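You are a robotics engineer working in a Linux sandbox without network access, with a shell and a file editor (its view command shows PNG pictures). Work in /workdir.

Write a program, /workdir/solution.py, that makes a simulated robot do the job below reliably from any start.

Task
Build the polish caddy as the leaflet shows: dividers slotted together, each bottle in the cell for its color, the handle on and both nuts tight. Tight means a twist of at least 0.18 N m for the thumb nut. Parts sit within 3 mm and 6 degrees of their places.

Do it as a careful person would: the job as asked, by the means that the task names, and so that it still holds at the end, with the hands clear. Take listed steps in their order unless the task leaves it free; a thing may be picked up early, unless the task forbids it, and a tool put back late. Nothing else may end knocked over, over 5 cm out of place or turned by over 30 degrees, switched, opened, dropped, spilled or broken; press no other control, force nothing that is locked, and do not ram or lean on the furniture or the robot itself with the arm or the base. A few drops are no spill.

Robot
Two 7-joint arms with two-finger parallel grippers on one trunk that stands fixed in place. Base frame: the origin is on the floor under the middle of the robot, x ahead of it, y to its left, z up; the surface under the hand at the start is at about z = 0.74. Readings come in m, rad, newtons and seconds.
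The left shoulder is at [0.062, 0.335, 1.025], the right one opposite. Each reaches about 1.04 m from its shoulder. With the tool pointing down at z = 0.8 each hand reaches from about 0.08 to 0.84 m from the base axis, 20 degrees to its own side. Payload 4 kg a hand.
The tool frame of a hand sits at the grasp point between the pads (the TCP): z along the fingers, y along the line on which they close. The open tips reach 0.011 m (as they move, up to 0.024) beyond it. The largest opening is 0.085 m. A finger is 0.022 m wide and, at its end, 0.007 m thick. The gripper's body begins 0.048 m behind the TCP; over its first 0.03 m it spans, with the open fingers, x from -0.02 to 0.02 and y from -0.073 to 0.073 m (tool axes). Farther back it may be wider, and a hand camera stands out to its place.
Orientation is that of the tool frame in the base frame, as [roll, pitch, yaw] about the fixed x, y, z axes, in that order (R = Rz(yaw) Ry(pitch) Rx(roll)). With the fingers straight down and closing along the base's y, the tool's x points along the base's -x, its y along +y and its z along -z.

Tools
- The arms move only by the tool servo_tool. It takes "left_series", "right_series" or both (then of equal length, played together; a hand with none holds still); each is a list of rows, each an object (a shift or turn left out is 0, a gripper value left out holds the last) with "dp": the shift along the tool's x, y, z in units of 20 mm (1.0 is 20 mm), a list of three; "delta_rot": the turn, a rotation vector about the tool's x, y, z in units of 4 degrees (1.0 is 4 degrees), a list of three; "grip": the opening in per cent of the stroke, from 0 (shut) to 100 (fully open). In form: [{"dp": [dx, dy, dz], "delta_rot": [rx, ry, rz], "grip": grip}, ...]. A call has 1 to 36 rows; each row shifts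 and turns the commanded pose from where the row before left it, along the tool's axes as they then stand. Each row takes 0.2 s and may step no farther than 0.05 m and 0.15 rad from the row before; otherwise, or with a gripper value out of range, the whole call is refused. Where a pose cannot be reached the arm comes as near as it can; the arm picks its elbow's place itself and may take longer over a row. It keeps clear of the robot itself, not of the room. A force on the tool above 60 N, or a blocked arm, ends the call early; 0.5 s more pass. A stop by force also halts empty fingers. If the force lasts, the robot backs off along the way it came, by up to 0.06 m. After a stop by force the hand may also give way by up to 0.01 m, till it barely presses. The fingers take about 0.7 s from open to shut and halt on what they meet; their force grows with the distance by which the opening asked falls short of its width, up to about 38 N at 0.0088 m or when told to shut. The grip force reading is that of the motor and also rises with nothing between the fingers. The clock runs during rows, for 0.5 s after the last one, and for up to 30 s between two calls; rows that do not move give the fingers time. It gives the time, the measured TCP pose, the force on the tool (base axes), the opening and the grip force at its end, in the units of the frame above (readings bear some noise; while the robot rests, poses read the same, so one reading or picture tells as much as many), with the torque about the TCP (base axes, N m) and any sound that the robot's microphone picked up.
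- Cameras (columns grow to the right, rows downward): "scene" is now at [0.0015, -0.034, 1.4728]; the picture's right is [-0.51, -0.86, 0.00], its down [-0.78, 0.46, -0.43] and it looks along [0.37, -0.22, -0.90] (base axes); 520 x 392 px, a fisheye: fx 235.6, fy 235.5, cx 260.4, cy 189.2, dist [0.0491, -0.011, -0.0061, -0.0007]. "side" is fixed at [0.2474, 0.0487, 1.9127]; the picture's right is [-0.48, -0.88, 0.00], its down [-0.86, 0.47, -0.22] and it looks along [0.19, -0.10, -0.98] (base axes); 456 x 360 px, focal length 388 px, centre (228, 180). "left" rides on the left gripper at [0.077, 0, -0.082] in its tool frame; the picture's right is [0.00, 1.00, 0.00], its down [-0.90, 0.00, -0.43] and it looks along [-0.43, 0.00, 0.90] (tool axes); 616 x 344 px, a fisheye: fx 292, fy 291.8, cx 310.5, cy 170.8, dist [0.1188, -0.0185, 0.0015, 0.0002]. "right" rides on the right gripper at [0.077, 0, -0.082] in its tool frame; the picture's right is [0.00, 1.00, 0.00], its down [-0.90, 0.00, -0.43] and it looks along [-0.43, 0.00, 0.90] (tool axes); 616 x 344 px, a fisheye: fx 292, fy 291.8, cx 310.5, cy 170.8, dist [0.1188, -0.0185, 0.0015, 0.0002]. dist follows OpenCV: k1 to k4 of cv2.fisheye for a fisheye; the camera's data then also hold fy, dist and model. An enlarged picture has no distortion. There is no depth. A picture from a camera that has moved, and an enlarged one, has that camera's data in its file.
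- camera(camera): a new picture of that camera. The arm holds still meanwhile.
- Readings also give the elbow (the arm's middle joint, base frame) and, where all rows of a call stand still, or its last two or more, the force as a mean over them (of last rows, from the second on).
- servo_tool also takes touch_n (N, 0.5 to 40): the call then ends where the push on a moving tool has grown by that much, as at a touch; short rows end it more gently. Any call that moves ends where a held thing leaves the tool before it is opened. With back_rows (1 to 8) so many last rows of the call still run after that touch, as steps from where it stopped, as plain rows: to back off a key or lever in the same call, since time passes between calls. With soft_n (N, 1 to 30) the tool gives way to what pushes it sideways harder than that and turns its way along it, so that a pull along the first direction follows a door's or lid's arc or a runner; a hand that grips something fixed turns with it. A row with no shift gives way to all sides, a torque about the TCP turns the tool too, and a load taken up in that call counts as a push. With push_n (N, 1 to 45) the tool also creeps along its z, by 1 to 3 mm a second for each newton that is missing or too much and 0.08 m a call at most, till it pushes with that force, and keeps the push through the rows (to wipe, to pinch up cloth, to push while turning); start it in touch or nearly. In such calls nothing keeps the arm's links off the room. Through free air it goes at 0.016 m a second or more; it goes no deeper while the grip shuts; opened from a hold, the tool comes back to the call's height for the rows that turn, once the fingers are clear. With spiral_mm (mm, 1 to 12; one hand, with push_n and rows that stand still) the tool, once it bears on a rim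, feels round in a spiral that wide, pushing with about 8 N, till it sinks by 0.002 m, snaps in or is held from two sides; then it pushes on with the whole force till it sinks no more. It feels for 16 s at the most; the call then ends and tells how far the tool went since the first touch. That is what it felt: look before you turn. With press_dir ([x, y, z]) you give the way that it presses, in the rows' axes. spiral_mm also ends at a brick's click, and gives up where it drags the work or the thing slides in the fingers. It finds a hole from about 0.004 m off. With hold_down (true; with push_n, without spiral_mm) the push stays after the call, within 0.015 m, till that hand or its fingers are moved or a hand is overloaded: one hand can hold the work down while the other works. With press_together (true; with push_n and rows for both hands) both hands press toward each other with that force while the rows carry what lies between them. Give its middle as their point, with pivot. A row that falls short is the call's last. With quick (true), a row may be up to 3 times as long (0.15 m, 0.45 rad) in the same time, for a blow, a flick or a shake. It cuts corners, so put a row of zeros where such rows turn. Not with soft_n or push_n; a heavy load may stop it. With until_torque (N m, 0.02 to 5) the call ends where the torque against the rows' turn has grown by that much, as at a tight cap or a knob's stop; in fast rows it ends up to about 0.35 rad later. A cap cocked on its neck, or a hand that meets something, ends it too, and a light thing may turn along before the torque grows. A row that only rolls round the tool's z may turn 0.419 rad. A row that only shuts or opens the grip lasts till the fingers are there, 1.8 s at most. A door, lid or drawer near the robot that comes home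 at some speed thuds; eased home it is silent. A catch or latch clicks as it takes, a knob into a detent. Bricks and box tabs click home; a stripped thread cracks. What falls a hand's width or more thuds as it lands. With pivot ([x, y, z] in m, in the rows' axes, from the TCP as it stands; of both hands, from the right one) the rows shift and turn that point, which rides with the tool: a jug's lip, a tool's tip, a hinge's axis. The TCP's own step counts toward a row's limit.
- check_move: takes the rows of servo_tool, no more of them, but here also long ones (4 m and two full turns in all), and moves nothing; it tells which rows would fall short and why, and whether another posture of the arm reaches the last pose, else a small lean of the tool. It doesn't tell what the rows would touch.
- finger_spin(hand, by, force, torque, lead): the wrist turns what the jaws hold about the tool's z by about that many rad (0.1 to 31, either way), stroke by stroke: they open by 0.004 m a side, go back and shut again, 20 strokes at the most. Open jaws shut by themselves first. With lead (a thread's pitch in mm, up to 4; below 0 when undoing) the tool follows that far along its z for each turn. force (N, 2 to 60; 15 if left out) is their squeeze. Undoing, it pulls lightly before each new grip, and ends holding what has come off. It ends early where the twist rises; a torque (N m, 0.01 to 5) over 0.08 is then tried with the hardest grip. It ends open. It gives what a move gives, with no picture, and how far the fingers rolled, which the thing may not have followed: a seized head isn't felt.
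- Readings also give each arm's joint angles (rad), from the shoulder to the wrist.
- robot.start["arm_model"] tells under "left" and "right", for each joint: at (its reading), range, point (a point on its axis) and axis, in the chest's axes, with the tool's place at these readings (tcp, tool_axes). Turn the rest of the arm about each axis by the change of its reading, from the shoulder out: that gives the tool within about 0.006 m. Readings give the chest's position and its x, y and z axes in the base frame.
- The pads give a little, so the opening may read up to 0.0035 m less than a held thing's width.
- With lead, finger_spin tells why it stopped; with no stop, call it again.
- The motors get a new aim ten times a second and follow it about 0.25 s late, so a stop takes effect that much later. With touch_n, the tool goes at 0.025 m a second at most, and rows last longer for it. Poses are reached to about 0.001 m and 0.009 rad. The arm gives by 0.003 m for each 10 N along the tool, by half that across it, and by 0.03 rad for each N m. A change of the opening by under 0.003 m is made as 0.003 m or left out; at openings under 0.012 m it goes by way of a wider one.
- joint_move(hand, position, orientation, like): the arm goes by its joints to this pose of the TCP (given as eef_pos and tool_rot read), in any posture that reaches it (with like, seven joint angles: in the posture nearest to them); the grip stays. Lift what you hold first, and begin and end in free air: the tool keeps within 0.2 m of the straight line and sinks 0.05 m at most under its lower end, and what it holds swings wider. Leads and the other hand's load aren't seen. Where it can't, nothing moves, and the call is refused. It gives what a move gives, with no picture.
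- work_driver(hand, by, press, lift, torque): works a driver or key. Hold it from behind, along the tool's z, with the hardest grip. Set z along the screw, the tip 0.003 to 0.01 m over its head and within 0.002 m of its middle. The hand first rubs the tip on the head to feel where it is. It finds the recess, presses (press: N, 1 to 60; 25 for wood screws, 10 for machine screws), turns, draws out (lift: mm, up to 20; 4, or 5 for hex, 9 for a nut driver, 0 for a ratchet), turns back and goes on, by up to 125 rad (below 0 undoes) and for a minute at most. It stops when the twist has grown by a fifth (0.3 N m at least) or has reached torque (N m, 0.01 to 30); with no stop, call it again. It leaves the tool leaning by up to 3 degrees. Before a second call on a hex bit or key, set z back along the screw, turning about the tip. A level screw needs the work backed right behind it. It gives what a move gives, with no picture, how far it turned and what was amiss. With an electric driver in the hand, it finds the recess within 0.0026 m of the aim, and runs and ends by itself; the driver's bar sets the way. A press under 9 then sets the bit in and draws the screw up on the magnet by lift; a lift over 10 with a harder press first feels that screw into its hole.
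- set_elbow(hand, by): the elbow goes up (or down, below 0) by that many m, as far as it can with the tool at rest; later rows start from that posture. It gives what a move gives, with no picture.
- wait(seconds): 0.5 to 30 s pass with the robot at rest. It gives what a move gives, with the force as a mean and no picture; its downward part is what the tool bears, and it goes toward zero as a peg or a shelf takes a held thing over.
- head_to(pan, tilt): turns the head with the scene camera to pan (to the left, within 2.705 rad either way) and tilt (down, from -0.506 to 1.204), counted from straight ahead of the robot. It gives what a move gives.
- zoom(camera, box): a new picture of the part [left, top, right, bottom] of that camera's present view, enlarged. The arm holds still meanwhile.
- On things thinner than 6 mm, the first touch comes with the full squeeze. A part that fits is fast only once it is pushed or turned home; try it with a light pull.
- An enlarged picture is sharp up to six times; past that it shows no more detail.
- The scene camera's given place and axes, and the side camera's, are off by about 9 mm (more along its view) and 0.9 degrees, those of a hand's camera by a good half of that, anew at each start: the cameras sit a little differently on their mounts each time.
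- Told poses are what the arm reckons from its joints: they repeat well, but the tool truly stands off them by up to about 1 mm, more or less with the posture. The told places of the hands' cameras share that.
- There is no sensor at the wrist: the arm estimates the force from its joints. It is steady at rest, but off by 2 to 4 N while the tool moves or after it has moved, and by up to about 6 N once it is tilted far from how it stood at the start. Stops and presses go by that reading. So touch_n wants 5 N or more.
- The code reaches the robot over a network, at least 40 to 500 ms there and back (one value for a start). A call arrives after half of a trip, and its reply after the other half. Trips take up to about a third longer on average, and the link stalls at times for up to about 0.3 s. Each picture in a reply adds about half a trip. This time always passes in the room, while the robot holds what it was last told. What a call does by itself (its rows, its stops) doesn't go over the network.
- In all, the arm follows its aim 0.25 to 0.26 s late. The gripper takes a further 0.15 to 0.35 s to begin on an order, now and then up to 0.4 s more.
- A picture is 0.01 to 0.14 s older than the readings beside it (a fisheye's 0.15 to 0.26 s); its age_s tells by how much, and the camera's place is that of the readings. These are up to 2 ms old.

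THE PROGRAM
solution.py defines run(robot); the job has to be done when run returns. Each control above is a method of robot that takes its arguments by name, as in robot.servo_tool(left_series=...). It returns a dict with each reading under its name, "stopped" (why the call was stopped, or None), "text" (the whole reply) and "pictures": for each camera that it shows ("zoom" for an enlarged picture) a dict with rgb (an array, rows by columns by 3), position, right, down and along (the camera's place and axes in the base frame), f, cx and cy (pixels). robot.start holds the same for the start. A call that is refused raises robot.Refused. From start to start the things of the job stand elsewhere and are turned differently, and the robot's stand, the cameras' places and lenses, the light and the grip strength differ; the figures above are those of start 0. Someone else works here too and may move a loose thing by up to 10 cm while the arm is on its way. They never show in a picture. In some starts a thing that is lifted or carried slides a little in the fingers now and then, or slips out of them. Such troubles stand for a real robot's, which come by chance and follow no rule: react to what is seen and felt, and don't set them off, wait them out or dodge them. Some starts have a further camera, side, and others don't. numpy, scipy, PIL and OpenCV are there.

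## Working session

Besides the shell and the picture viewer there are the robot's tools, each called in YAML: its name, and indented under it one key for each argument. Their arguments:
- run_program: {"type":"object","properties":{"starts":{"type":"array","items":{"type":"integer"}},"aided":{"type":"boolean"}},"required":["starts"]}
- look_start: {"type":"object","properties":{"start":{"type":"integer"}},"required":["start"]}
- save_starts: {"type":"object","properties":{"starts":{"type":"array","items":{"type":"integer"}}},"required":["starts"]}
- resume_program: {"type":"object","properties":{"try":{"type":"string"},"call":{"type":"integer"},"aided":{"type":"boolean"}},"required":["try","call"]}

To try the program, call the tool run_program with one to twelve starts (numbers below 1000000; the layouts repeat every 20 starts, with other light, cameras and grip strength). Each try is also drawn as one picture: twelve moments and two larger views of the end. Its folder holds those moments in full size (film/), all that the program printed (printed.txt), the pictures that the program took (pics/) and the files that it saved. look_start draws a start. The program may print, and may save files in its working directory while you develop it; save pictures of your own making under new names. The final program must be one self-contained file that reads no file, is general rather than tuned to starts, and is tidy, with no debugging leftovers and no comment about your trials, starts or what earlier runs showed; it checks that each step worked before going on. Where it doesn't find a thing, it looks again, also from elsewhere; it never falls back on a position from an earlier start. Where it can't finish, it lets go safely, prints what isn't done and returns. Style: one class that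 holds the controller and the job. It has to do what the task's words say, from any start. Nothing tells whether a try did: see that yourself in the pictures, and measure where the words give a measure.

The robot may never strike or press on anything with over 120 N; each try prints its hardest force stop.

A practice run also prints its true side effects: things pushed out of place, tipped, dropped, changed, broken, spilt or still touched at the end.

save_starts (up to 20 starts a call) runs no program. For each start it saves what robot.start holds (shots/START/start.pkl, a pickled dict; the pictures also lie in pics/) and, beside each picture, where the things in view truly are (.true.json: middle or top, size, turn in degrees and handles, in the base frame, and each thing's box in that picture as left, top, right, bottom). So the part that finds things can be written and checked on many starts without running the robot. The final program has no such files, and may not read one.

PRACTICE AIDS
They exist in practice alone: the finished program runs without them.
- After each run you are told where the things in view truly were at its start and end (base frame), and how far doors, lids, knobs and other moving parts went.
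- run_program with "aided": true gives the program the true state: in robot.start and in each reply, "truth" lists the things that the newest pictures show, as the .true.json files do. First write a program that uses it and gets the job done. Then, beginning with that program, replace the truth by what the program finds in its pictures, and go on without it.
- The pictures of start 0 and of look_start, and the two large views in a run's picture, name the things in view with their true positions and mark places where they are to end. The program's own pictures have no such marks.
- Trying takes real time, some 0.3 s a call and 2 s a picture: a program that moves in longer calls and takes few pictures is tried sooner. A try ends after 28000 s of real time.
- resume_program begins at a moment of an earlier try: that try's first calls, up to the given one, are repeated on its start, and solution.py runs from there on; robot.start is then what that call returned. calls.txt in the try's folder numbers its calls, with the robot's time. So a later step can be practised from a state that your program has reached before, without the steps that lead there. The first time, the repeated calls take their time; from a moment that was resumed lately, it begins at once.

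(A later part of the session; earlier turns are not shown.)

```bash
cd /workdir; cat src/h_job.py src/z_run.py
```

```text
    # ---- Carrying parts ----

    def feels(self, hand, way):
        """Tells whether the fingers stand as far apart as they should in this grasp."""
        return abs(self.state[hand + "_width"] - way.width) < min(0.5 * way.width, 3.5 * MM)

    def backed(self, tool, distance):
        """A tool pose drawn back from a part: up along the pads, or straight back while the other hand holds it."""
        way = -tool[:3, 2] if self.held else (0, 0, 1) - tool[2, 1] * tool[:3, 1]
        return pose(distance * way / np.linalg.norm(way)) @ tool

    def withdraw(self, hand):
        """Opens the fingers a little and draws them clear."""
        self.held.pop(hand, None)
        self.grip(hand, self.state[hand + "_width"] + SNUG + MM)
        self.move(hand, self.within_reach(hand, self.backed(self.tool(hand), 0.06)), 0.012)

    def lower(self, hand, goal):
        """Goes down to a pose until something is felt; gives the height that is left."""
        for _ in range(3):
            before, load = self.tool(hand)[2, 3], hand in self.held
            if (self.move(hand, goal, 0.005, touch_n=7) or before - self.tool(hand)[2, 3] < 1.5 * MM
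                    or load != (hand in self.held)):
                break
        return self.tool(hand)[2, 3] - goal[2, 3]

    def watch(self, hand, part, *frames):
        """Pictures of a part, where it is and in these poses, from all three cameras; this hand's sets the frame."""
        points = np.vstack([place(frame, corners(part.pieces)) for frame in (part.pose, *frames)])
        views = [self.look(name, points, 0.07) for name in self.mounts if name != hand]
        views.append(self.look(hand, points, 0.045))
        views[-1].play, views[-1].weight = play(0.05, 0.01), 2
        return views

    def sees(self, hand, part, reach):
        """Looks at a part from the hand that comes for it and notes its pose anew; tells whether it is there."""
        for holder, grip in list(self.held.items()):
            body = self.poise(self.watch(hand, part), part, part.pose, reach)
            if body.match > 0.4:
                part.pose, grip.hold = body.pose, np.linalg.inv(self.tool(holder)) @ body.pose
            return body.match > 0.4
        carrier = part.on or part
        view = self.portrait(hand, carrier, 0.03)
        view.play = play(0.5, 0.05)
        return self.confirm([view], carrier, reach, 0.35) or self.confirm(self.watch(hand, part), carrier, reach, 0.35)

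    def approach(self, part, plan):
        """Brings the open fingers round a part, looking at it on the way down; tells whether they got there."""
        def tool(distance):
            return self.backed(part.pose @ plan.turn @ plan.grasp.pose, distance)

        hand, planned = plan.hand, part.pose
        self.grip(hand, plan.grasp.width + part.slack)
        if not self.travel(hand, tool(0.08)):
            return False
        for distance, reach in ((0.04, 10 * MM), (0, 4 * MM)):
            seen = part.name in self.things and self.sees(hand, part, reach)
            if not seen or np.abs(part.pose - planned)[:3, 3].max() > 0.012:
                self.balked.append(tool(0))
                return False
            if self.lower(hand, tool(distance)) > 2 * MM:
                self.move(hand, self.backed(self.tool(hand), 0.05))
                self.balked.append(tool(0))
                self.doubt(part)
                return False
        return True

    def doubt(self, part):
        """Has a part that lies loose searched for anew."""
        if not (self.held or part.threaded):
            self.forget(part)

    def pick(self, part, plan):
        """Takes a part, from where it lies or from the other hand, and lifts it; tells whether the hand has it."""
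        hand = plan.hand
        if not self.approach(part, plan):
            return False
        self.grip(hand, 0)
        if not self.feels(hand, plan.grasp):
            self.balked.append(self.tool(hand))
            self.doubt(part)
            self.withdraw(hand)
            return False
        holders, part.on = list(self.held), None
        self.held[hand] = Record(part=part, grasp=plan.grasp, hold=np.linalg.inv(plan.grasp.pose), rounds=0)
        self.note(part, self.tool(hand) @ self.held[hand].hold)
        for holder in holders:
            self.withdraw(holder)
            self.rest(holder)
        self.move(hand, lifted(self.tool(hand), 0.03), 0.006)
        return hand in self.held

    def pass_on(self, part, plan):
        """Takes the held part to its stop: on the table, where it is let go, or in the air for the other hand."""
        hand, partner = plan.hand, plan.put.partner
        tool = plan.put.stop @ np.linalg.inv(self.held[hand].hold)
        if not (self.travel(hand, lifted(tool, 0.03)) and self.held):
            return
        if partner:
            part.slack = SNUG
            self.pick(part, partner)
            self.rest(partner.hand)
        elif self.lower(hand, lifted(tool, -0.02)) > 4 * MM:
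            self.withdraw(hand)
            self.forget(part)
        else:
            self.balked.append(tool)

    def shove(self, part):
        """Pushes a part that cannot be grasped where it lies to where it has more room."""
        if stroke := self.plan_stroke(part):
            hand, start, end = stroke.hand, stroke.path[0], stroke.path[-1]
            self.grip(hand, 0)
            if self.travel(hand, lifted(start, 0.05)) and self.lower(hand, start) < 2 * MM:
                self.move(hand, end, 0.005, touch_n=7)
                self.move(hand, pose(-3 * MM * stroke.way) @ self.tool(hand))
            self.move(hand, lifted(self.tool(hand), 0.05))

    # ---- Putting parts in their places ----

    def gauge(self, hand, part, reach):
        """Fits a part and the base to new pictures; gives the base's pose as this hand sees it."""
        views = self.watch(hand, part, self.base.pose @ part.goal)
        base = Record(pieces=self.base.pieces, pose=self.base.pose, play=play((5, 5, 0.1), (0.05, 0.05, 2)))
        pivot = self.tool(hand) @ pose((0, 0, 0.013)) if hand in self.held else part.pose
        offset, give = np.linalg.inv(pivot) @ part.pose, part.give if hand in self.held else play((2, 2, 4), 2)
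        body = Record(pieces=moved(part.pieces, offset), pose=pivot, play=give)
        self.fit(views, [base, body], [thing for thing in self.others(part) if thing is not self.base],
                 np.geomspace(reach, 0.8 * MM, 5))
        if base.match < 0.4 or body.match < 0.3 or body.seen < 15:
            return None
        self.note(self.base, flat(base.pose))
        part.pose = body.pose @ offset
        if hand in self.held:
            self.held[hand].hold = np.linalg.inv(self.tool(hand)) @ part.pose
        return base.pose

    def insert(self, hand, part, goal, aim):
        """Lines the held part up over its goal on the base and lets it down; tells whether it went in."""
        def tool(height):
            return lifted(base @ goal, height) @ np.linalg.inv(grip.hold) @ pose(aim)

        def ease(height, slack):
            """Down in short steps, each of which takes out what the last one missed."""
            for step in (5 * MM,) + (2.5 * MM, 0) * 4:
                if self.lower(hand, tool(height + step)) > 1.5 * MM or hand not in self.held:
                    return False
                if np.abs(between(tool(height), self.tool(hand))[:2]).max() < slack and not step:
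                    break
            return True

        grip = self.held[hand]
        for height, reach, slack in ((0.009, 12 * MM, np.inf), (0.0015, 3 * MM, 0.5 * part.clearance)):
            base = self.gauge(hand, part, reach)
            if base is None or hand not in self.held or not ease(part.depth + height, slack):
                return False
        if part.kind == "divider":  # one that catches with an end turns in the fingers, which is not felt
            self.lower(hand, tool(part.depth - 4 * MM))
            if (base := self.gauge(hand, part, 6 * MM)) is None or hand not in self.held:
                return False
            if place(part.pose - base @ goal, corners(part.pieces))[:, 2].max() > part.depth - 1.5 * MM:
                return False
        height = part.landing - 5 * MM + self.lower(hand, tool(part.landing - 5 * MM))
        if part.kind == "nut" and height > part.depth - 2 * MM:  # the stud's tip tells how high it is in the fingers
            grip.hold = np.linalg.inv(self.tool(hand)) @ lifted(part.pose, part.depth - height)
        return hand in self.held and height < part.landing + 4 * MM

    def seat(self, part, plan):
        """Takes the held part to its place on the base; tells whether it got there."""
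        hand, goal = plan.hand, part.goal @ plan.put.turn
        self.held[hand].rounds += 1
        for aim in AIMS:
            hover = lifted(self.base.pose @ goal, part.depth + 0.04) @ np.linalg.inv(self.held[hand].hold)
            if np.linalg.norm((hover - self.tool(hand))[:2, 3]) > 0.02:
                there = self.travel(hand, hover)
            else:
                there = self.move(hand, lifted(self.tool(hand), hover[2, 3] - self.tool(hand)[2, 3]), 0.01)
            if there and hand in self.held and self.insert(hand, part, goal, np.r_[aim, 0] * part.clearance):
                del self.held[hand]
                self.attach(part, self.base, lifted(part.goal, part.landing))
                part.threaded, part.slack = part.kind == "nut", SNUG
            if not (there and hand in self.held):
                break
        return part.on is self.base

    def sits(self, hand, part):
        """Looks whether a part is in its place, and notes where it is."""
        base = self.gauge(hand, part, 5 * MM)
        if base is None:
            self.doubt(part)
            return False
        offset = np.linalg.inv(base) @ part.pose
        self.attach(part, self.base, part.offset if part.threaded else offset)
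        miss = between(part.goal, offset)
        return np.hypot(*miss[:2]) < 3.5 * MM and miss[2] < 3 * MM and offset[2, 2] > np.cos(3 * DEG)

    # ---- Tightening a nut ----

    def screw(self, part, plan):
        """Runs the nut between the fingers down its stud stroke by stroke; tells whether it ends tight.

        When the nut stops, the pads ride up on its knurl, which shows in their opening. The twist
        is then read against the arm's reading with the fingers open.
        """
        def nut(turn=0.0):
            return self.base.pose @ part.offset @ plan.put.turn @ pose(turn=(0, 0, turn))

        def arc(start, end):
            turns = np.linspace(start, end, int(abs(end - start) / 0.135) + 2)
            return [lifted(nut(turn) @ hold, lead * (turn - first)) for turn in turns]

        def stroke(ends):
            """Gives the angle at which it ended, and the twist if the pads rode up."""
            widths, torques = [self.grip(hand, 0)], []
            for start, end in zip([first, *ends], ends):
                origin, *path = arc(start, end)
                if not (self.feels(hand, plan.grasp) and self.follow(hand, path, origin=origin)):
                    return None, None
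                widths.append(self.state[hand + "_width"])
                torques.append(self.state[hand + "_ft_torque"][2])
                if stuck := len(ends) > 1 and widths[-1] - min(widths) > 0.45 * MM:
                    break
            self.grip(hand, loose)
            return end, max(torques) - self.state[hand + "_ft_torque"][2] if stuck else None

        def room(way):
            turns = way * np.arange(0, 61, 5) * DEG
            free = takewhile(lambda turn: self.effort(hand, nut(turn) @ plan.grasp.pose, maps, loose) < np.inf, turns)
            return way * max([20 * DEG, *np.abs(list(free))])

        hand, maps = plan.hand, self.terrain(part, MARGINS[1:2])
        lead, loose, twists = THREAD / (2 * np.pi), plan.grasp.width + SNUG, []
        hold, first, last = np.linalg.inv(nut()) @ self.tool(hand), room(1), room(-1)
        for count in range(int((part.landing + 3 * MM) / lead / min(first - last, 60 * DEG))):
            height = (part.offset - part.goal)[2, 3]
            near = height < 1.6 * MM
            if not self.follow(hand, arc(wrap(attitude(self.tool(hand))[0] - attitude(nut() @ hold)[0]), first)[1:]):
                return False
            end, twist = stroke(np.arange(first, max(last, first - 60 * DEG), -5 * DEG) - 5 * DEG if near else [last])
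            if end is None:
                return False
            hold = plan.grasp.pose
            self.attach(part, self.base, lifted(part.goal, max(height - lead * (first - end), 0)))
            if (near or count % 5 == 0) and not self.confirm(self.watch(hand, part), self.base, 12 * MM, 0.35):
                return False
            twists += [] if twist is None else [twist]
            if len(twists) >= 2 and max(twists) > TIGHT:
                return True
        return False

    # ---- The job ----

    def advance(self, part, plan):
        """Takes a part one leg further; tells whether it is then in its place, with the fingers still round it."""
        if plan.effort == np.inf:
            if not (self.held or part.threaded):
                self.shove(part)
            self.doubt(part)
        elif part.threaded:  # lifting it would lift the base
            plan.turn = plan.put.turn
            return self.approach(part, plan)
        elif plan.hand in self.held or self.pick(part, plan):
            if plan.put.stop is None:
                return self.seat(part, plan)
            self.pass_on(part, plan)
        return False

    def install(self, part):
        self.balked = []
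        for attempt in range(12):
            views = self.refresh(part)
            if attempt == 0:  # what to compare with, should a part fall
                self.before = views
                for other in self.parts:
                    other.former = other.pose
            plan = self.plan(part, aside=any(grip.rounds >= 2 for grip in self.held.values()))
            if self.advance(part, plan):
                fast = part.threaded and self.screw(part, plan) or part.kind != "nut"
                self.withdraw(plan.hand)
                part.done = self.sits(plan.hand, part) and fast
            if part.done:
                return
        raise RuntimeError(f"the {part.name} does not go into its place")

    def clear_away(self):
        """Puts down what is still held and takes the hands away."""
        for part in self.parts * 3:
            if any(grip.part is part for grip in self.held.values()):
                self.advance(part, self.plan(part, aside=True))
        for hand in HANDS:
            self.rest(hand)

    def build(self):
        try:
            try:
                self.survey()
                for part in self.parts:
                    self.install(part)
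            finally:
                self.clear_away()
        except (RuntimeError, self.robot.Refused) as trouble:
            print(f"Stopped: {trouble}.")
        left = [part.name for part in self.parts if not part.done]
        print(f"Not done: {', '.join(left)}." if left else "The caddy is built.")


def run(robot):
    CaddyBuilder(robot).build()
```

```bash
cd /workdir; cat src/ee_fallen.py src/f_survey.py
```

```text
    # ---- Finding a part that has fallen ----

    def news(self, view):
        """For each pixel, how clearly it has changed since work on the present part began."""
        before, slack = np.zeros_like(view.rgb), 1
        for earlier in self.before:
            if earlier.name == view.name:
                uv, slack = np.float32(self.pixels(earlier, self.underlay(view))[0]), max(round(view.f / earlier.f), 1)
                cv2.remap(earlier.rgb, uv, None, cv2.INTER_LINEAR, before, cv2.BORDER_TRANSPARENT)
        known = before.any(2) if before.any() else slice(None)
        now, before = (np.log(cv2.GaussianBlur(np.float32(rgb), (0, 0), slack) + 12) for rgb in (view.rgb, before))
        now -= np.median((now - before)[known])
        return np.clip(np.maximum(now - widen(before, slack), -widen(-before, slack) - now).max(2) / 0.06 - 0.3, 0, 1)

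    def clues(self, view, part):
        """For each pixel, how much it speaks for the part being there, and how far off the known things are."""
        stuffs, shape = list(samples(part.pieces, 1)), view.rgb.shape[:2]
        likeness = np.minimum(np.max([self.likeness(view, stuff) for stuff in stuffs], axis=0) / 0.4, 1)
        uv, solids = self.raster(view).reshape(-1, 2), self.solids(view, self.others(part) + view.arms)
        index, depth = self.nearest(view, uv, solids)
        ghost = self.nearest(view, uv, self.solids(view, [Record(pieces=part.pieces, pose=part.former)]))[1] < depth
        alike = np.array([solid.part.stuff in stuffs + ["paper"] for solid in solids] + [False])[index]
        ghost, alike = (widen(np.uint8(mask).reshape(shape), int(view.f / 300) + 1) for mask in (ghost, alike))
        news = self.news(view)  # it says nothing where the part was, and little in front of the part's own colours
        vote = likeness * np.where(alike, 0.25 + np.where(ghost, 0.1, 0.45 * news), np.maximum(news, ghost)) - 0.35
        return np.float32(np.dstack([cv2.GaussianBlur(np.float32(vote), (0, 0), 1.5), depth.reshape(shape)]))

    def hunches(self, views, part, low, high):
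        """Poses between two corners in which a part would explain the pictures, best first; and their rating."""
        def votes(view, image, spots):
            uv, depth = self.pixels(view, spots)
            vote, limit = np.moveaxis(self.sample(image, uv), 2, 0)
            return vote * (depth < limit + 4 * MM) * ((uv > 0) & (uv < len(image))).all(2)

        def rate(frames):
            """The votes within the outline, less a toll for reaching into other things or floating above them."""
            spots = points @ frames[:, :3, :3].transpose(0, 2, 1) + frames[:, None, :3, 3]
            sunk = self.sample(heights, (spots[..., 1::-1] - (MAP_Y[0], MAP_X[0])) / MM) + TABLE - spots[..., 2]
            rating = -np.clip(sunk / (3 * MM) - 0.3, 0, 1).mean(1) - np.clip(-sunk.max(1) / 0.04, 0, 1)
            for view, image in clues:
                sight = np.einsum("ni,nij->nj", view.pose[:3, 3] - spots.mean(1), frames[:, :3, :3])
                facing = np.maximum(sight @ normals.T, 0) / np.linalg.norm(sight, axis=1, keepdims=True)
                rating += 4 * (votes(view, image, spots) * facing).mean(1) / len(clues)
            return rating

        clues, (points, normals) = [(view, self.clues(view, part)) for view in views], skin(part.pieces, 160)
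        heights = cv2.erode(relief(self.others(part), MAP_X, MAP_Y), np.ones((3, 3)))
        chance, count, middle = np.random.default_rng(0), 400, points.mean(0)
        scatter = chance.uniform(low, high, (500, 500, 3))
        odds = np.float64(sum(votes(view, image, scatter) for view, image in clues)).clip(0).ravel() ** 4 + 1e-12
        frames = np.array([pose(spot, turn) @ pose(-point) for spot, turn, point in zip(
            chance.choice(scatter.reshape(-1, 3), count, p=odds / odds.sum()),
            Rotation.random(count, chance).as_matrix(), chance.choice(points, count))])
        best, nudges = rate(frames), np.tile(np.eye(4), (count, 1, 1))
        size = np.linalg.norm(points - middle, axis=1).max()
        for step in np.geomspace(12 * MM, MM, 150):
            nudges[:, :3, :3] = Rotation.from_rotvec(chance.normal(0, step / size, (count, 3))).as_matrix()
            nudges[:, :3, 3] = middle - nudges[:, :3, :3] @ middle + chance.normal(0, step / 2, (count, 3))
            ratings = rate(frames @ nudges)
            frames, best = np.where((ratings > best)[:, None, None], frames @ nudges, frames), np.maximum(ratings, best)
        return frames[np.argsort(-best)], rate

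    def poise(self, views, part, frame, reach):
        """The part, fitted freely to the pictures from this pose on."""
        middle = pose(corners(part.pieces).mean(0))
        body = Record(pieces=moved(part.pieces, np.linalg.inv(middle)), pose=frame @ middle, play=play(15, 20))
        views = [Record(**{**vars(view), "play": np.minimum(view.play, play(1, 0.1))}) for view in views]
        self.fit(views, [body], self.others(part), np.geomspace(reach, 1.2 * MM, 5), keen=True)
        return Record(pose=body.pose @ np.linalg.inv(middle), match=body.match * min(body.seen / 80, 1))

    def inspect(self, part, guess):
        """The best fit of a part to close pictures round a guessed pose, with its merit."""
        def trial(frame):
            body = self.poise(views, part, frame, 7 * MM)
            return Record(**vars(body), merit=body.match + rate(body.pose[None])[0])

        hull, chance = corners(part.pieces), np.random.default_rng(0)
        middle, size = place(guess, hull.mean(0)), np.ptp(hull, axis=0).max() / 2 + 0.01
        views = [self.look(name, middle, size + 0.03) for name in self.mounts]
        frames, rate = self.hunches(views, part, middle - size, middle + size)
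        flip = about(hull.mean(0), (np.pi, 0, 0))
        bodies = [trial(frame @ turn) for frame in (guess, *frames[[0, 3, 10, 30]]) for turn in (pose(), flip)]
        for count in np.repeat((10, 4, 2, 1), 20):  # hops from ever fewer of the best fits
            bodies.sort(key=lambda body: -body.merit)
            k, (shift, turn) = chance.integers(count), np.split(chance.normal(0, play((10, 4, 8), (20, 3, 3))), 2)
            hop = pose(shift) @ about(hull.mean(0), turn) @ (flip if chance.random() < 0.25 else pose())
            bodies[k] = max(bodies[k], trial(bodies[k].pose @ hop), key=lambda body: body.merit)
        return max(bodies, key=lambda body: body.merit)

    def rummage(self, views, part):
        """Searches for a part that may lie anywhere and anyhow; tells whether it is found."""
        hull, guesses = corners(part.pieces), []
        for frame in self.hunches(views, part, (GRID_X[0], GRID_Y[0], TABLE), (GRID_X[-1], GRID_Y[-1], TABLE + 0.1))[0]:
            if len(guesses) < 2 and all(np.linalg.norm(place(frame - other, hull.mean(0))) > 0.05 for other in guesses):
                guesses.append(frame)
        best = max((self.inspect(part, guess) for guess in guesses + [part.former]), key=lambda body: body.merit)
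        if best.match < 0.5 or best.merit < 0.6:
            return False
        level = pose(turn=(0, 0, bearing(best.pose[2, :2]) * (len(part.symmetries) > 2)))  # a round part's y
        part.slack = SNUG
        self.note(part, bedded(best.pose @ level, hull))
        for carrier in (self.base, self.rack, self.strip):
            if relief([carrier], *place(part.pose, hull.mean(0))[:2, None]).any():
                self.attach(part, carrier, np.linalg.inv(carrier.pose) @ part.pose)
        return True

    # ---- Getting to know the table ----

    def visit(self, hand, point, side, tilt, distance):
        """Takes a hand to a vantage, kept above everything."""
        tool = self.vantage(hand, point, side, tilt, distance)
        room = self.headroom(self.skyline(), place(tool, hand_cloud(STROKE))).min()
        self.travel(hand, self.within_reach(hand, lifted(tool, max(0.01 - room, 0))))

    def portrait(self, name, thing, margin=0.02):
        return self.look(name, place(thing.pose, corners(self.assembly(thing).pieces)), margin)

    def overview(self):
        """Pictures of the whole table, with both hands out of the way."""
        for hand in HANDS:
            self.rest(hand)
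        return ([self.look("scene", (0.54, y, TABLE), 0.36) for y in (0.28, -0.1, -0.48)]
                + [self.look(hand, (0.56, y, TABLE), 0.45) for hand, y in zip(HANDS, (0.05, -0.15))])

    def search(self, views, thing):
        """Finds a thing in these pictures, or else in further ones from over the table."""
        if self.locate(views, thing):
            return
        self.things = {other.name: other for other in self.others(thing)}
        for hand, x, y in (("right", 0.42, -0.5), ("right", 0.68, -0.3), ("right", 0.42, -0.15),
                           ("left", 0.42, 0.2), ("left", 0.68, 0.05)):
            point = np.array([x, y, TABLE])
            self.visit(hand, point, bearing(point - self.shoulders[hand]) + 100 * DEG * np.sign(y), 20 * DEG, 0.42)
            view = self.look(hand, point, 0.3)
            self.rest(hand)
            if self.locate([view], thing):
                return
        raise RuntimeError(f"the {thing.name} is not to be found")

    def calibrate(self):
        """Finds how the cameras sit on their mounts, from pictures of the base; gives those pictures."""
        views, mounts = [], {name: Record(pose=pose(), play=play(6, 0.6)) for name in HANDS}
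        middle = place(self.base.pose, (0, 0, 0.02))
        for hand in HANDS:
            for side, tilt, distance in ((-80, 25, 0.27), (0, 40, 0.34), (80, 25, 0.36)):
                self.visit(hand, middle, bearing(middle - self.shoulders[hand]) + side * DEG, tilt * DEG, distance)
                views.append(self.portrait(hand, self.base, 0.03))
            self.rest(hand)
            views.append(self.portrait(hand, self.base, 0.03))
        scene = self.portrait("scene", self.base, 0.04)
        in_scene, base = self.assembly(self.base), self.assembly(self.base)
        scene.play = play(9, 0.9)
        self.fit([scene], [in_scene], [], np.geomspace(14 * MM, MM, 7))
        if in_scene.match < 0.5:
            return None
        self.locate(views[1::4] + views[2::4], self.base)
        base.pose = max(self.base.pose @ spins(2), key=lambda frame: frame[:3, 0] @ in_scene.pose[:3, 0])
        for view in views:
            view.mount, view.play = mounts[view.name], play(0.5, 0.09)
        self.fit(views, [base], [], np.array([16, 10, 6, 3, 1.5, 0.8]) * MM, mounts.values())
        if min(self.settle([view], self.base, base.pose, 1.5 * MM).match for view in views) < 0.4:
            return None
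        self.note(self.base, base.pose)
        scene.pose = base.pose @ np.linalg.inv(in_scene.pose) @ scene.pose
        self.mounts["scene"] = np.linalg.inv(camera_pose(self.lenses["scene"])) @ scene.pose
        for hand in HANDS:
            self.mounts[hand] = self.mounts[hand] @ mounts[hand].pose
        return views + [scene]

    def lettering(self, view, frame):
        """How much fine print a picture shows on the front of a base that stands so; None without a clear sight."""
        patch = np.broadcast_arrays(np.arange(-24, 24, 0.5), -47.5, np.arange(3.5, 11, 0.5)[:, None])
        face = place(frame, np.stack(patch, 2) * MM)
        uv, depth = self.pixels(view, face)
        sight = view.pose[:3, 3] - face.mean((0, 1))
        detail = -frame[:3, 1] @ sight / (sight @ sight) * view.f * MM  # pixels per mm
        if detail < 0.5 or (uv < 0).any() or (uv > view.rgb.shape[1::-1]).any():
            return None
        limit = self.nearest(view, uv.reshape(-1, 2), self.solids(view, self.others(self.base) + view.arms))[1]
        if (limit < depth.ravel()).mean() > 0.02:
            return None
        level = np.log(self.sample(view.rgb, uv).mean(2) + 12)
        return (level - gaussian_filter1d(level, 5, axis=1))[:, 16:-16].std(0).mean()

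    def face_front(self, views):
        """Turns the base's frame so that its FRONT print is at -y."""
        frames = [self.base.pose @ turn for turn in spins(2)]
        for hand, side in ((None, 0), ("left", 130), ("right", -130), ("left", 45), ("right", -45)):
            if hand:
                self.visit(hand, self.base.pose[:3, 3], side * DEG, 45 * DEG, 0.3)
                views = [self.portrait(hand, self.base)]
                self.rest(hand)
            marks = [[mark for view in views if (mark := self.lettering(view, frame)) is not None] for frame in frames]
            votes = [np.median(seen) - 0.06 if seen else 0 for seen in marks]
            if abs(votes[0] - votes[1]) > 0.025:
                self.note(self.base, frames[np.argmax(votes)])
                self.base.postures = spins(30, np.pi, bearing(self.base.pose[:3, 0]) - np.pi / 2)
                return
        raise RuntimeError("the front of the base cannot be made out")

    def survey(self):
        for hand in HANDS:
            self.rest(hand)
        self.call("head_to", pan=-0.15, tilt=1.0)
        self.call("wait", seconds=0.5)
        self.lenses["scene"] = self.call("camera", camera="scene")["pictures"]["scene"]
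        for _ in range(3):
            views = self.overview()[:3]
            for thing in (self.leaflet, self.base):
                self.search(views, thing)
            if portraits := self.calibrate():
                break
        else:
            raise RuntimeError("the cameras do not agree on where the base is")
        views = self.overview()
        loose = sorted((part for part in self.parts if not part.on), key=lambda part: part.name == "white bottle")
        for thing in [self.leaflet, self.strip, self.rack] + loose:
            self.search(views, thing)
        self.face_front(portraits)
        racks = [self.portrait(name, self.rack) for name in ("scene", "left")]
        same, turned = (self.settle(racks, self.rack, self.rack.pose @ turn, 4 * MM) for turn in spins(2))
        self.note(self.rack, (turned if turned.match > same.match + 0.08 else same).pose)
        self.rack.postures = spins(30, np.pi, bearing(self.rack.pose[:3, 0]) - np.pi / 2)
        first, second = self.parts[-2:]
        if (first.pose - second.pose)[:3, 3] @ self.base.pose[:3, 0] < 0:
            first.pose, second.pose = second.pose, first.pose
        footprints = [place(thing.pose, corners(thing.pieces))[:, :2] for thing in self.things.values()]
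        self.bounds = ConvexHull(np.vstack(footprints)).equations  # the table reaches at least this far

    def refresh(self, part):
        """Looks whether anything has been moved, and gives the pictures; the base and this part have to be found."""
        views = self.overview()
        carried = [grip.part for grip in self.held.values()]
        standing = [thing for thing in self.others(self.leaflet, *carried) if not thing.on]
        missing = [thing for thing in standing if not self.confirm(views, thing, 5 * MM, 0.45)]
        for thing in missing + [part] * (part.name not in self.things):
            if thing is (part.on or part) or thing is self.base:
                self.search(views, thing)
            else:
                self.locate(views, thing)
        return views
```

```bash
cd /workdir; cat cover.py; cat dev.py; cat x6.py; ls /tmp/falls_* /tmp/cov*.pkl
```

```text
from fall import *
import collections,multiprocessing as mp
def setup(case):
    run,k,f=case; c=load(run); part=stage(c,k); c.forget(part); hull=corners(part.pieces); part.slack=SNUG
    c.note(part,bedded(f@pose(turn=(0,0,bearing(f[2,:2])*(len(part.symmetries)>2))),hull))
    for carrier in (c.base,c.rack,c.strip):
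        if relief([carrier],*place(part.pose,hull.mean(0))[:2,None]).any(): c.attach(part,carrier,np.linalg.inv(carrier.pose)@part.pose)
    return c,part
def one(case):
    t=time.time(); hist=[]
    for tries in range(4):
        c,part=setup(case); p=c.plan(part,False)
        if p.effort<np.inf or tries==3: break
        st=c.plan_stroke(part)
        if not st: break
        mid=place(part.pose,corners(part.pieces).mean(0)); L=np.linalg.norm((st.path[-1]-st.path[0])[:3,3])
        sc=Scene(c.others(part),np.r_[mid[:2]-.3,TABLE-.006],np.r_[mid[:2]+.3,TABLE+.17])
        f=simulate(sc,part,[part.pose],np.zeros((1,3)),np.zeros((1,3)),L/.08+.55,stroke=st)[0][0]; hist.append((case[2],st)); case=(*case[:2],f)
    kind='NONE' if p.effort==np.inf else 'stuck' if p.effort>200 else 'direct' if p.put.stop is None else 'handover' if p.put.partner else 'stop'
    return kind,part.on.name if part.on else 'table',int(np.degrees(np.arccos(min(abs(part.pose[2,1]),1)))),p.effort,time.time()-t,hist,case,getattr(getattr(p,'grasp',0),'toll',None)
def cases(names='ab'): return sum((pickle.load(open(f'/tmp/falls_{n}.pkl','rb')) for n in names),[])
if __name__=='__main__':
    C=cases(sys.argv[1]); idx=[int(a) for a in sys.argv[3:]] or range(len(C))
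    with mp.Pool(2) as pool: R=pool.map(one,[C[i] for i in idx],4)
    pickle.dump(dict(zip(idx,R)),open(sys.argv[2],'wb'))
    for k,n in sorted(collections.Counter((r[1],r[0],len(r[5])) for r in R).items()): print(k,n)
    print(len(R),'mean time',np.mean([r[4] for r in R]))

import pickle, time, traceback
LOG=open('log.txt','a'); np.set_printoptions(precision=2,suppress=True,linewidth=220)
def log(*a): print(*a,file=LOG,flush=True)
def mm(v): v=np.array(v,float); return np.r_[v[:3]/MM,v[3:]/DEG].round(2)
def tilt(f): return np.degrees(np.arccos(np.clip(f[2,2],-1,1)))
def where(f): return f'({f[0,3]*1e3:.1f},{f[1,3]*1e3:.1f},{(f[2,3]-TABLE)*1e3:.1f},{bearing(f[:3,0])/DEG:.1f})'
class Dev(CaddyBuilder):
    known=[]; surveyed=False; n=0; calls=0; last=None; pics=0
    def call(self,control,**a):
        held=dict(self.held); r=super().call(control,**a); self.calls+=1
        for h,g in held.items():
            if h not in self.held: log(f'  #{self.calls} LOST',g.part.name,where(g.part.pose))
        h='left' if 'left_series' in a else 'right'
        if r.get('stopped') or r.get('sound') or 'until_torque' in a:
            log(f'     #{self.calls} t{r["time_s"]:.0f} {h} z{(r[h+"_eef_pos"][2]-TABLE)*1e3:.1f} hd{attitude(self.tool(h))[0]/DEG:.0f} w{r[h+"_width"]*1e3:.1f} F{r[h+"_ft_force"]} T{r[h+"_ft_torque"]}',str(r.get('stopped'))[:150],r.get('sound') or '')
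        for t in r.get('truth') or []:
            x=np.array(t['centre'])
            if not any(n==t['name'] and np.abs(x-y).max()<0.004 for n,y in self.known) and not any(np.linalg.norm(self.tool(h)[:3,3]-x)<0.11 for h in self.held):
                self.known.append((t['name'],x))
                if self.surveyed: log('   TRUTH',self.calls,t['name'],t['centre'],t['yaw'],t['tilt'])
        if control=='joint_move': log('   joint_move',a['hand'])
        return r
    def shot(self,tag,views,things,raw=False):
        ims=[]
        for v in views:
            im=np.ascontiguousarray(v.rgb[:,:,::-1]).copy()
            for t in things:
                for p in t.pieces:
                    uv,d=self.pixels(v,place(t.pose,p.points))
                    if d.min()>0.01 and np.abs(uv).max()<5e3: cv2.polylines(im,[np.round(cv2.convexHull(uv.astype(np.float32))*16).astype(np.int32)],True,(0,255,0),1,cv2.LINE_AA,4)
            ims.append(cv2.resize(im,(520,520),interpolation=cv2.INTER_AREA))
        self.n+=1; cv2.imwrite(f'{self.n:03d}_{tag}.jpg',np.hstack(ims)); return self.n
    def fit(self,views,things,scenery,reaches,mounts=(),keen=False):
        before=[Record(**{k:x for k,x in vars(v).items() if k not in('tints','likenesses','ground','spots')}) for v in views],[Record(**vars(t)) for t in things],[Record(pieces=t.pieces,pose=t.pose,name=t.name) for t in scenery],reaches
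        r=super().fit(views,things,scenery,reaches,mounts,keen); self.last=views,things,before; return r
    def dump(self,n): pickle.dump(self.last[2],open(f'{n:03d}.pkl','wb'))
    def gauge(self,hand,part,reach):
        p0=part.pose; r=super().gauge(hand,part,reach); views,(base,body),before=self.last
        n=self.shot('gauge_'+part.name.replace(' ','_'),views,[base,body]); self.dump(n)
        g=min((base.pose@part.goal@s for s in part.symmetries),key=lambda f:-f[:3,0]@part.pose[:3,0])
        log(f'  [{n}] #{self.calls} gauge {"ok" if r is not None else "FAIL"} base {base.match:.2f}/{base.seen:.0f} {mm(between(before[1][0].pose,base.pose))[[0,1,2,5]]} body {body.match:.2f}/{body.seen:.0f} {mm(between(before[1][1].pose,body.pose))} rel {mm(between(g,part.pose))}')
        return r
    def confirm(self,views,thing,reach,least):
        p0=thing.pose; r=super().confirm(views,thing,reach,least); t=self.last[1][0]
        if len(views)<4 or not r:
            n=self.shot('confirm_'+thing.name.replace(' ','_'),self.last[0],[t]); self.dump(n)
            log(f'  [{n}] #{self.calls} confirm {thing.name} {r} {t.match:.2f}/{t.seen:.0f} moved {mm(between(p0,thing.pose))[[0,1,5]]}')
        return r
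    def scan(self,views,thing):
        r=super().scan(views,thing); log('  locate',thing.name,r,where(thing.pose)+f' tilt {tilt(thing.pose):.0f}' if r else ''); return r
    def calibrate(self):
        m=dict(self.mounts); r=super().calibrate(); log('calibrate',r is not None,where(self.base.pose),*[mm(between(m[k],self.mounts[k])) for k in m]); return r
    def lettering(self,view,frame):
        r=super().lettering(view,frame)
        if r is not None: log(f'  lettering {view.name} {bearing(frame[:3,0])/DEG:.0f} {r:.3f}')
        return r
    def survey(self):
        super().survey(); self.surveyed=True; self.save(); log('SURVEY',self.state['time_s'],where(self.base.pose),where(self.rack.pose))
    def overview(self):
        self.views=super().overview(); return self.views
    def refresh(self,wanted):
        r=super().refresh(wanted); self.shot('over',self.views,list(self.things.values())); return r
    def shove(self,part): log(f'  #{self.calls} SHOVE'); self.save(); super().shove(part); log(f'  #{self.calls} shoved')
    def plan(self,part,aside):
        t=time.time(); p=super().plan(part,aside)
        if aside: log('  ASIDE')
        if p.effort==np.inf: log(f'PLAN #{self.calls} t{self.state["time_s"]:.0f} {part.name} at {where(part.pose)} NONE'); self.save(); return p
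        k=([w is p.grasp for w in part.grasps+part.spares]+[True]).index(True) if not p.grasp.toll else f"impro{p.grasp.toll:.0f}"
        log(f'PLAN #{self.calls} t{self.state["time_s"]:.0f} {part.name} at {where(part.pose)} {p.hand} g{k}/{len(part.grasps)} w{p.grasp.width*1e3:.0f} lean {tilt(-part.pose@p.turn@p.grasp.pose):.0f} effort {p.effort:.1f}','' if p.put.stop is None else ('handover ' if p.put.partner else 'stop ')+where(p.put.stop)+f' tilt {tilt(p.put.stop):.0f} {time.time()-t:.0f}s')
        if p.put.stop is not None: self.save()
        return p
    def inspect(self,part,guess):
        b=super().inspect(part,guess); n=self.shot('inspect_'+part.name.replace(' ','_'),self.last[0],[Record(pieces=part.pieces,pose=b.pose)])
        log(f'  [{n}] #{self.calls} inspect {where(guess)} -> {where(b.pose)} tilt {tilt(b.pose):.0f} match {b.match:.2f} merit {b.merit:.2f}'); return b
    def rummage(self,views,part):
        t=time.time(); r=super().rummage(views,part); log('  rummage',part.name,r,where(part.pose),f'tilt {tilt(part.pose):.0f} on',part.on and part.on.name,f'{time.time()-t:.0f}s'); return r
    def sees(self,hand,part,reach):
        p0=part.pose; r=super().sees(hand,part,reach)
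        if self.held:
            n=self.shot('sees_'+part.name.replace(' ','_'),self.last[0],self.last[1]); log(f'  [{n}] #{self.calls} sees {r} {self.last[1][0].match:.2f}/{self.last[1][0].seen:.0f}',mm(between(p0,part.pose)))
        return r
    def doubt(self,part): log(f'  #{self.calls} DOUBT'); super().doubt(part)
    def pick(self,part,plan):
        r=super().pick(part,plan); log(f'  #{self.calls} pick',r,self.state[plan.hand+'_width']); return r
    def travel(self,hand,goal):
        r=super().travel(hand,goal); e=mm(between(goal,self.tool(hand)))
        if not r or np.abs(e[:3]).max()>3 or np.abs(e[3:]).max()>1.5: log('  TRAVEL',hand,r,e,np.degrees(self.state[hand+'_joint angles']).round())
        return r
    def lower(self,hand,goal):
        r=super().lower(hand,goal)
        if hand in self.held and VERBOSE: log('      lower',mm(between(goal,self.tool(hand))))
        return r
    def insert(self,hand,part,goal,aim):
        r=super().insert(hand,part,goal,aim); log(f'  #{self.calls} insert',r,f'height {(part.pose-self.base.pose@goal)[2,3]*1e3:.1f}'); return r
    def sits(self,hand,part):
        r=super().sits(hand,part); log('  sits',r); return r
    trace=None
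    def screw(self,part,plan):
        self.trace=[]; self.nut=part; r=super().screw(part,plan); self.trace=None; log('  screw',r); return r
    def follow(self,hand,*a,**k):
        r=super().follow(hand,*a,**k)
        if self.trace is not None: self.trace.append((self.state[hand+'_width'],self.state[hand+'_ft_torque'][2],self.state[hand+'_gripper_force']))
        return r
    def grip(self,hand,width):
        r=super().grip(hand,width)
        if self.trace is not None:
            if width==0: self.trace=[(r,0,0)]
            elif len(self.trace)>2:
                T=np.array(self.trace); log(f'   stroke counted {(self.nut.offset-self.nut.goal)[2,3]*1e3:.2f} grip {T[-1,2]:.0f} w',''.join(str(int(round((w-T[:,0].min())/0.0003))) for w in T[:,0]),f'twist {T[1:,1].max()-self.state[hand+"_ft_torque"][2]:.2f}')
        return r
    def save(self):
        keep={k:v for k,v in vars(self).items() if k in('base','rack','strip','leaflet','parts','things','mounts','shoulders','senses','calls','held','balked','bounds')}
        keep['lenses']={k:{**v,'rgb':np.zeros((v['rgb'].shape[0],v['rgb'].shape[1],0),np.uint8)} for k,v in self.lenses.items()}
        pickle.dump(keep,open(f'state_{self.calls}.pkl','wb'))
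    def rest(self,hand):
        q=np.degrees(self.state[hand+'_joint angles']).round(); n=self.calls; super().rest(hand)
        if self.calls>n and abs(q[2])>25: log('   rest',hand,q,np.degrees(self.state[hand+'_joint angles']).round())
VERBOSE=True
def run(robot):
    c=Dev(robot); t0=time.time()
    try: c.build()
    except Exception: log(traceback.format_exc()); print(traceback.format_exc()[-400:])
    log('END',c.state['time_s'],c.calls,time.time()-t0,[p.name for p in c.parts if not p.done])

class Dropper(Dev):
    todo={}
    def pick(self,part,plan):
        if not super().pick(part,plan): return False
        if part.name not in self.todo: return True
        mode=self.todo.pop(part.name); hand=plan.hand; rng=self.rng; hold=np.linalg.inv(self.held[hand].hold); mid=corners(part.pieces).mean(0)
        f=lifted(part.pose,rng.uniform(0.0,0.03))
        if mode=='table':
            maps=self.terrain(part,MARGINS); spots=[pose(np.array(s)+(0,0,0.04),part.pose[:3,:3]) for s in self.free_spots(part)]
            spots=[s for s in spots if self.effort(hand,s@hold,maps,0.03)<20] or [f]; f=spots[rng.integers(min(6,len(spots)))]
        if mode=='base': f=pose((*rng.uniform(-0.02,0.02,2),0.06))@self.base.pose@part.goal@(plan.put.turn if plan.put.stop is None else pose())
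        self.travel(hand,lifted(f,0.02)@hold)
        if hand not in self.held: return False
        a=rng.uniform(0,2*np.pi); lean=np.array([np.cos(a),np.sin(a),0])*{'bottle':35,'nut':40,'divider':20,'handle':8}[part.kind]*DEG
        if part.kind=='divider': lean=part.pose[:3,0]*rng.choice([-1,1])*20*DEG
        self.move(hand,about(place(part.pose,mid),lean)@self.tool(hand))
        log('INJECT',part.name,mode,where(part.pose))
        self.grip(hand,self.state[hand+'_width']+0.02); self.move(hand,lifted(self.tool(hand),0.04)); self.grip(hand,0)
        return False
    def screw(self,part,plan): return True
    def sits(self,hand,part): return super().sits(hand,part) or part.threaded
    def build(self):
        self.survey(); self.rng=rng=np.random.default_rng(int(self.base.pose[0,3]*1e6)); P=self.parts
        b1,b2=P[5+rng.integers(5)],P[10+rng.integers(5)]
        self.todo={P[1].name:'here',P[2].name:'base',P[3].name:'here',b1.name:'here',b2.name:'base',P[16].name:'here'}
        self.todo[P[0].name]=rng.choice(['here','table','base'])
        for part in (P[0],P[1],P[2],P[3],b1,b2,P[16]):
            try: self.install(part); log('DONE',part.name)
            except RuntimeError as e:
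                log('GAVEUP',part.name,e); self.clear_away()
                if part is P[0] or self.held: break
def run(robot):
    c=Dropper(robot); t0=time.time()
    try: c.build()
    except Exception: log(traceback.format_exc()); print(traceback.format_exc()[-400:])
    log('END',c.state['time_s'],c.calls,time.time()-t0)
/tmp/cov0.pkl
/tmp/cov1.pkl
/tmp/cov2.pkl
/tmp/cov3.pkl
/tmp/cov_c.pkl
/tmp/cov_d.pkl
/tmp/cov_e.pkl
/tmp/falls_a.pkl
/tmp/falls_b.pkl
/tmp/falls_c.pkl
/tmp/falls_d.pkl
/tmp/falls_e.pkl
```

```bash
cd /workdir; export OMP_NUM_THREADS=1; cp -r src src_030b; time timeout 560 python3 cover.py c /tmp/cov_c2.pkl 2>&1 | tail -30
```

```text
('base', 'NONE', 3) 1
('base', 'direct', 0) 9
('base', 'handover', 0) 1
('base', 'stop', 0) 11
("handle's stand", 'direct', 0) 1
("handle's stand", 'handover', 0) 5
('table', 'direct', 0) 4
('table', 'handover', 0) 39
('table', 'handover', 1) 1
('table', 'stop', 0) 4
('table', 'stop', 1) 1
77 mean time 2.211326147054697
real	1m25.978s
user	2m48.658s
sys	0m0.708s
```

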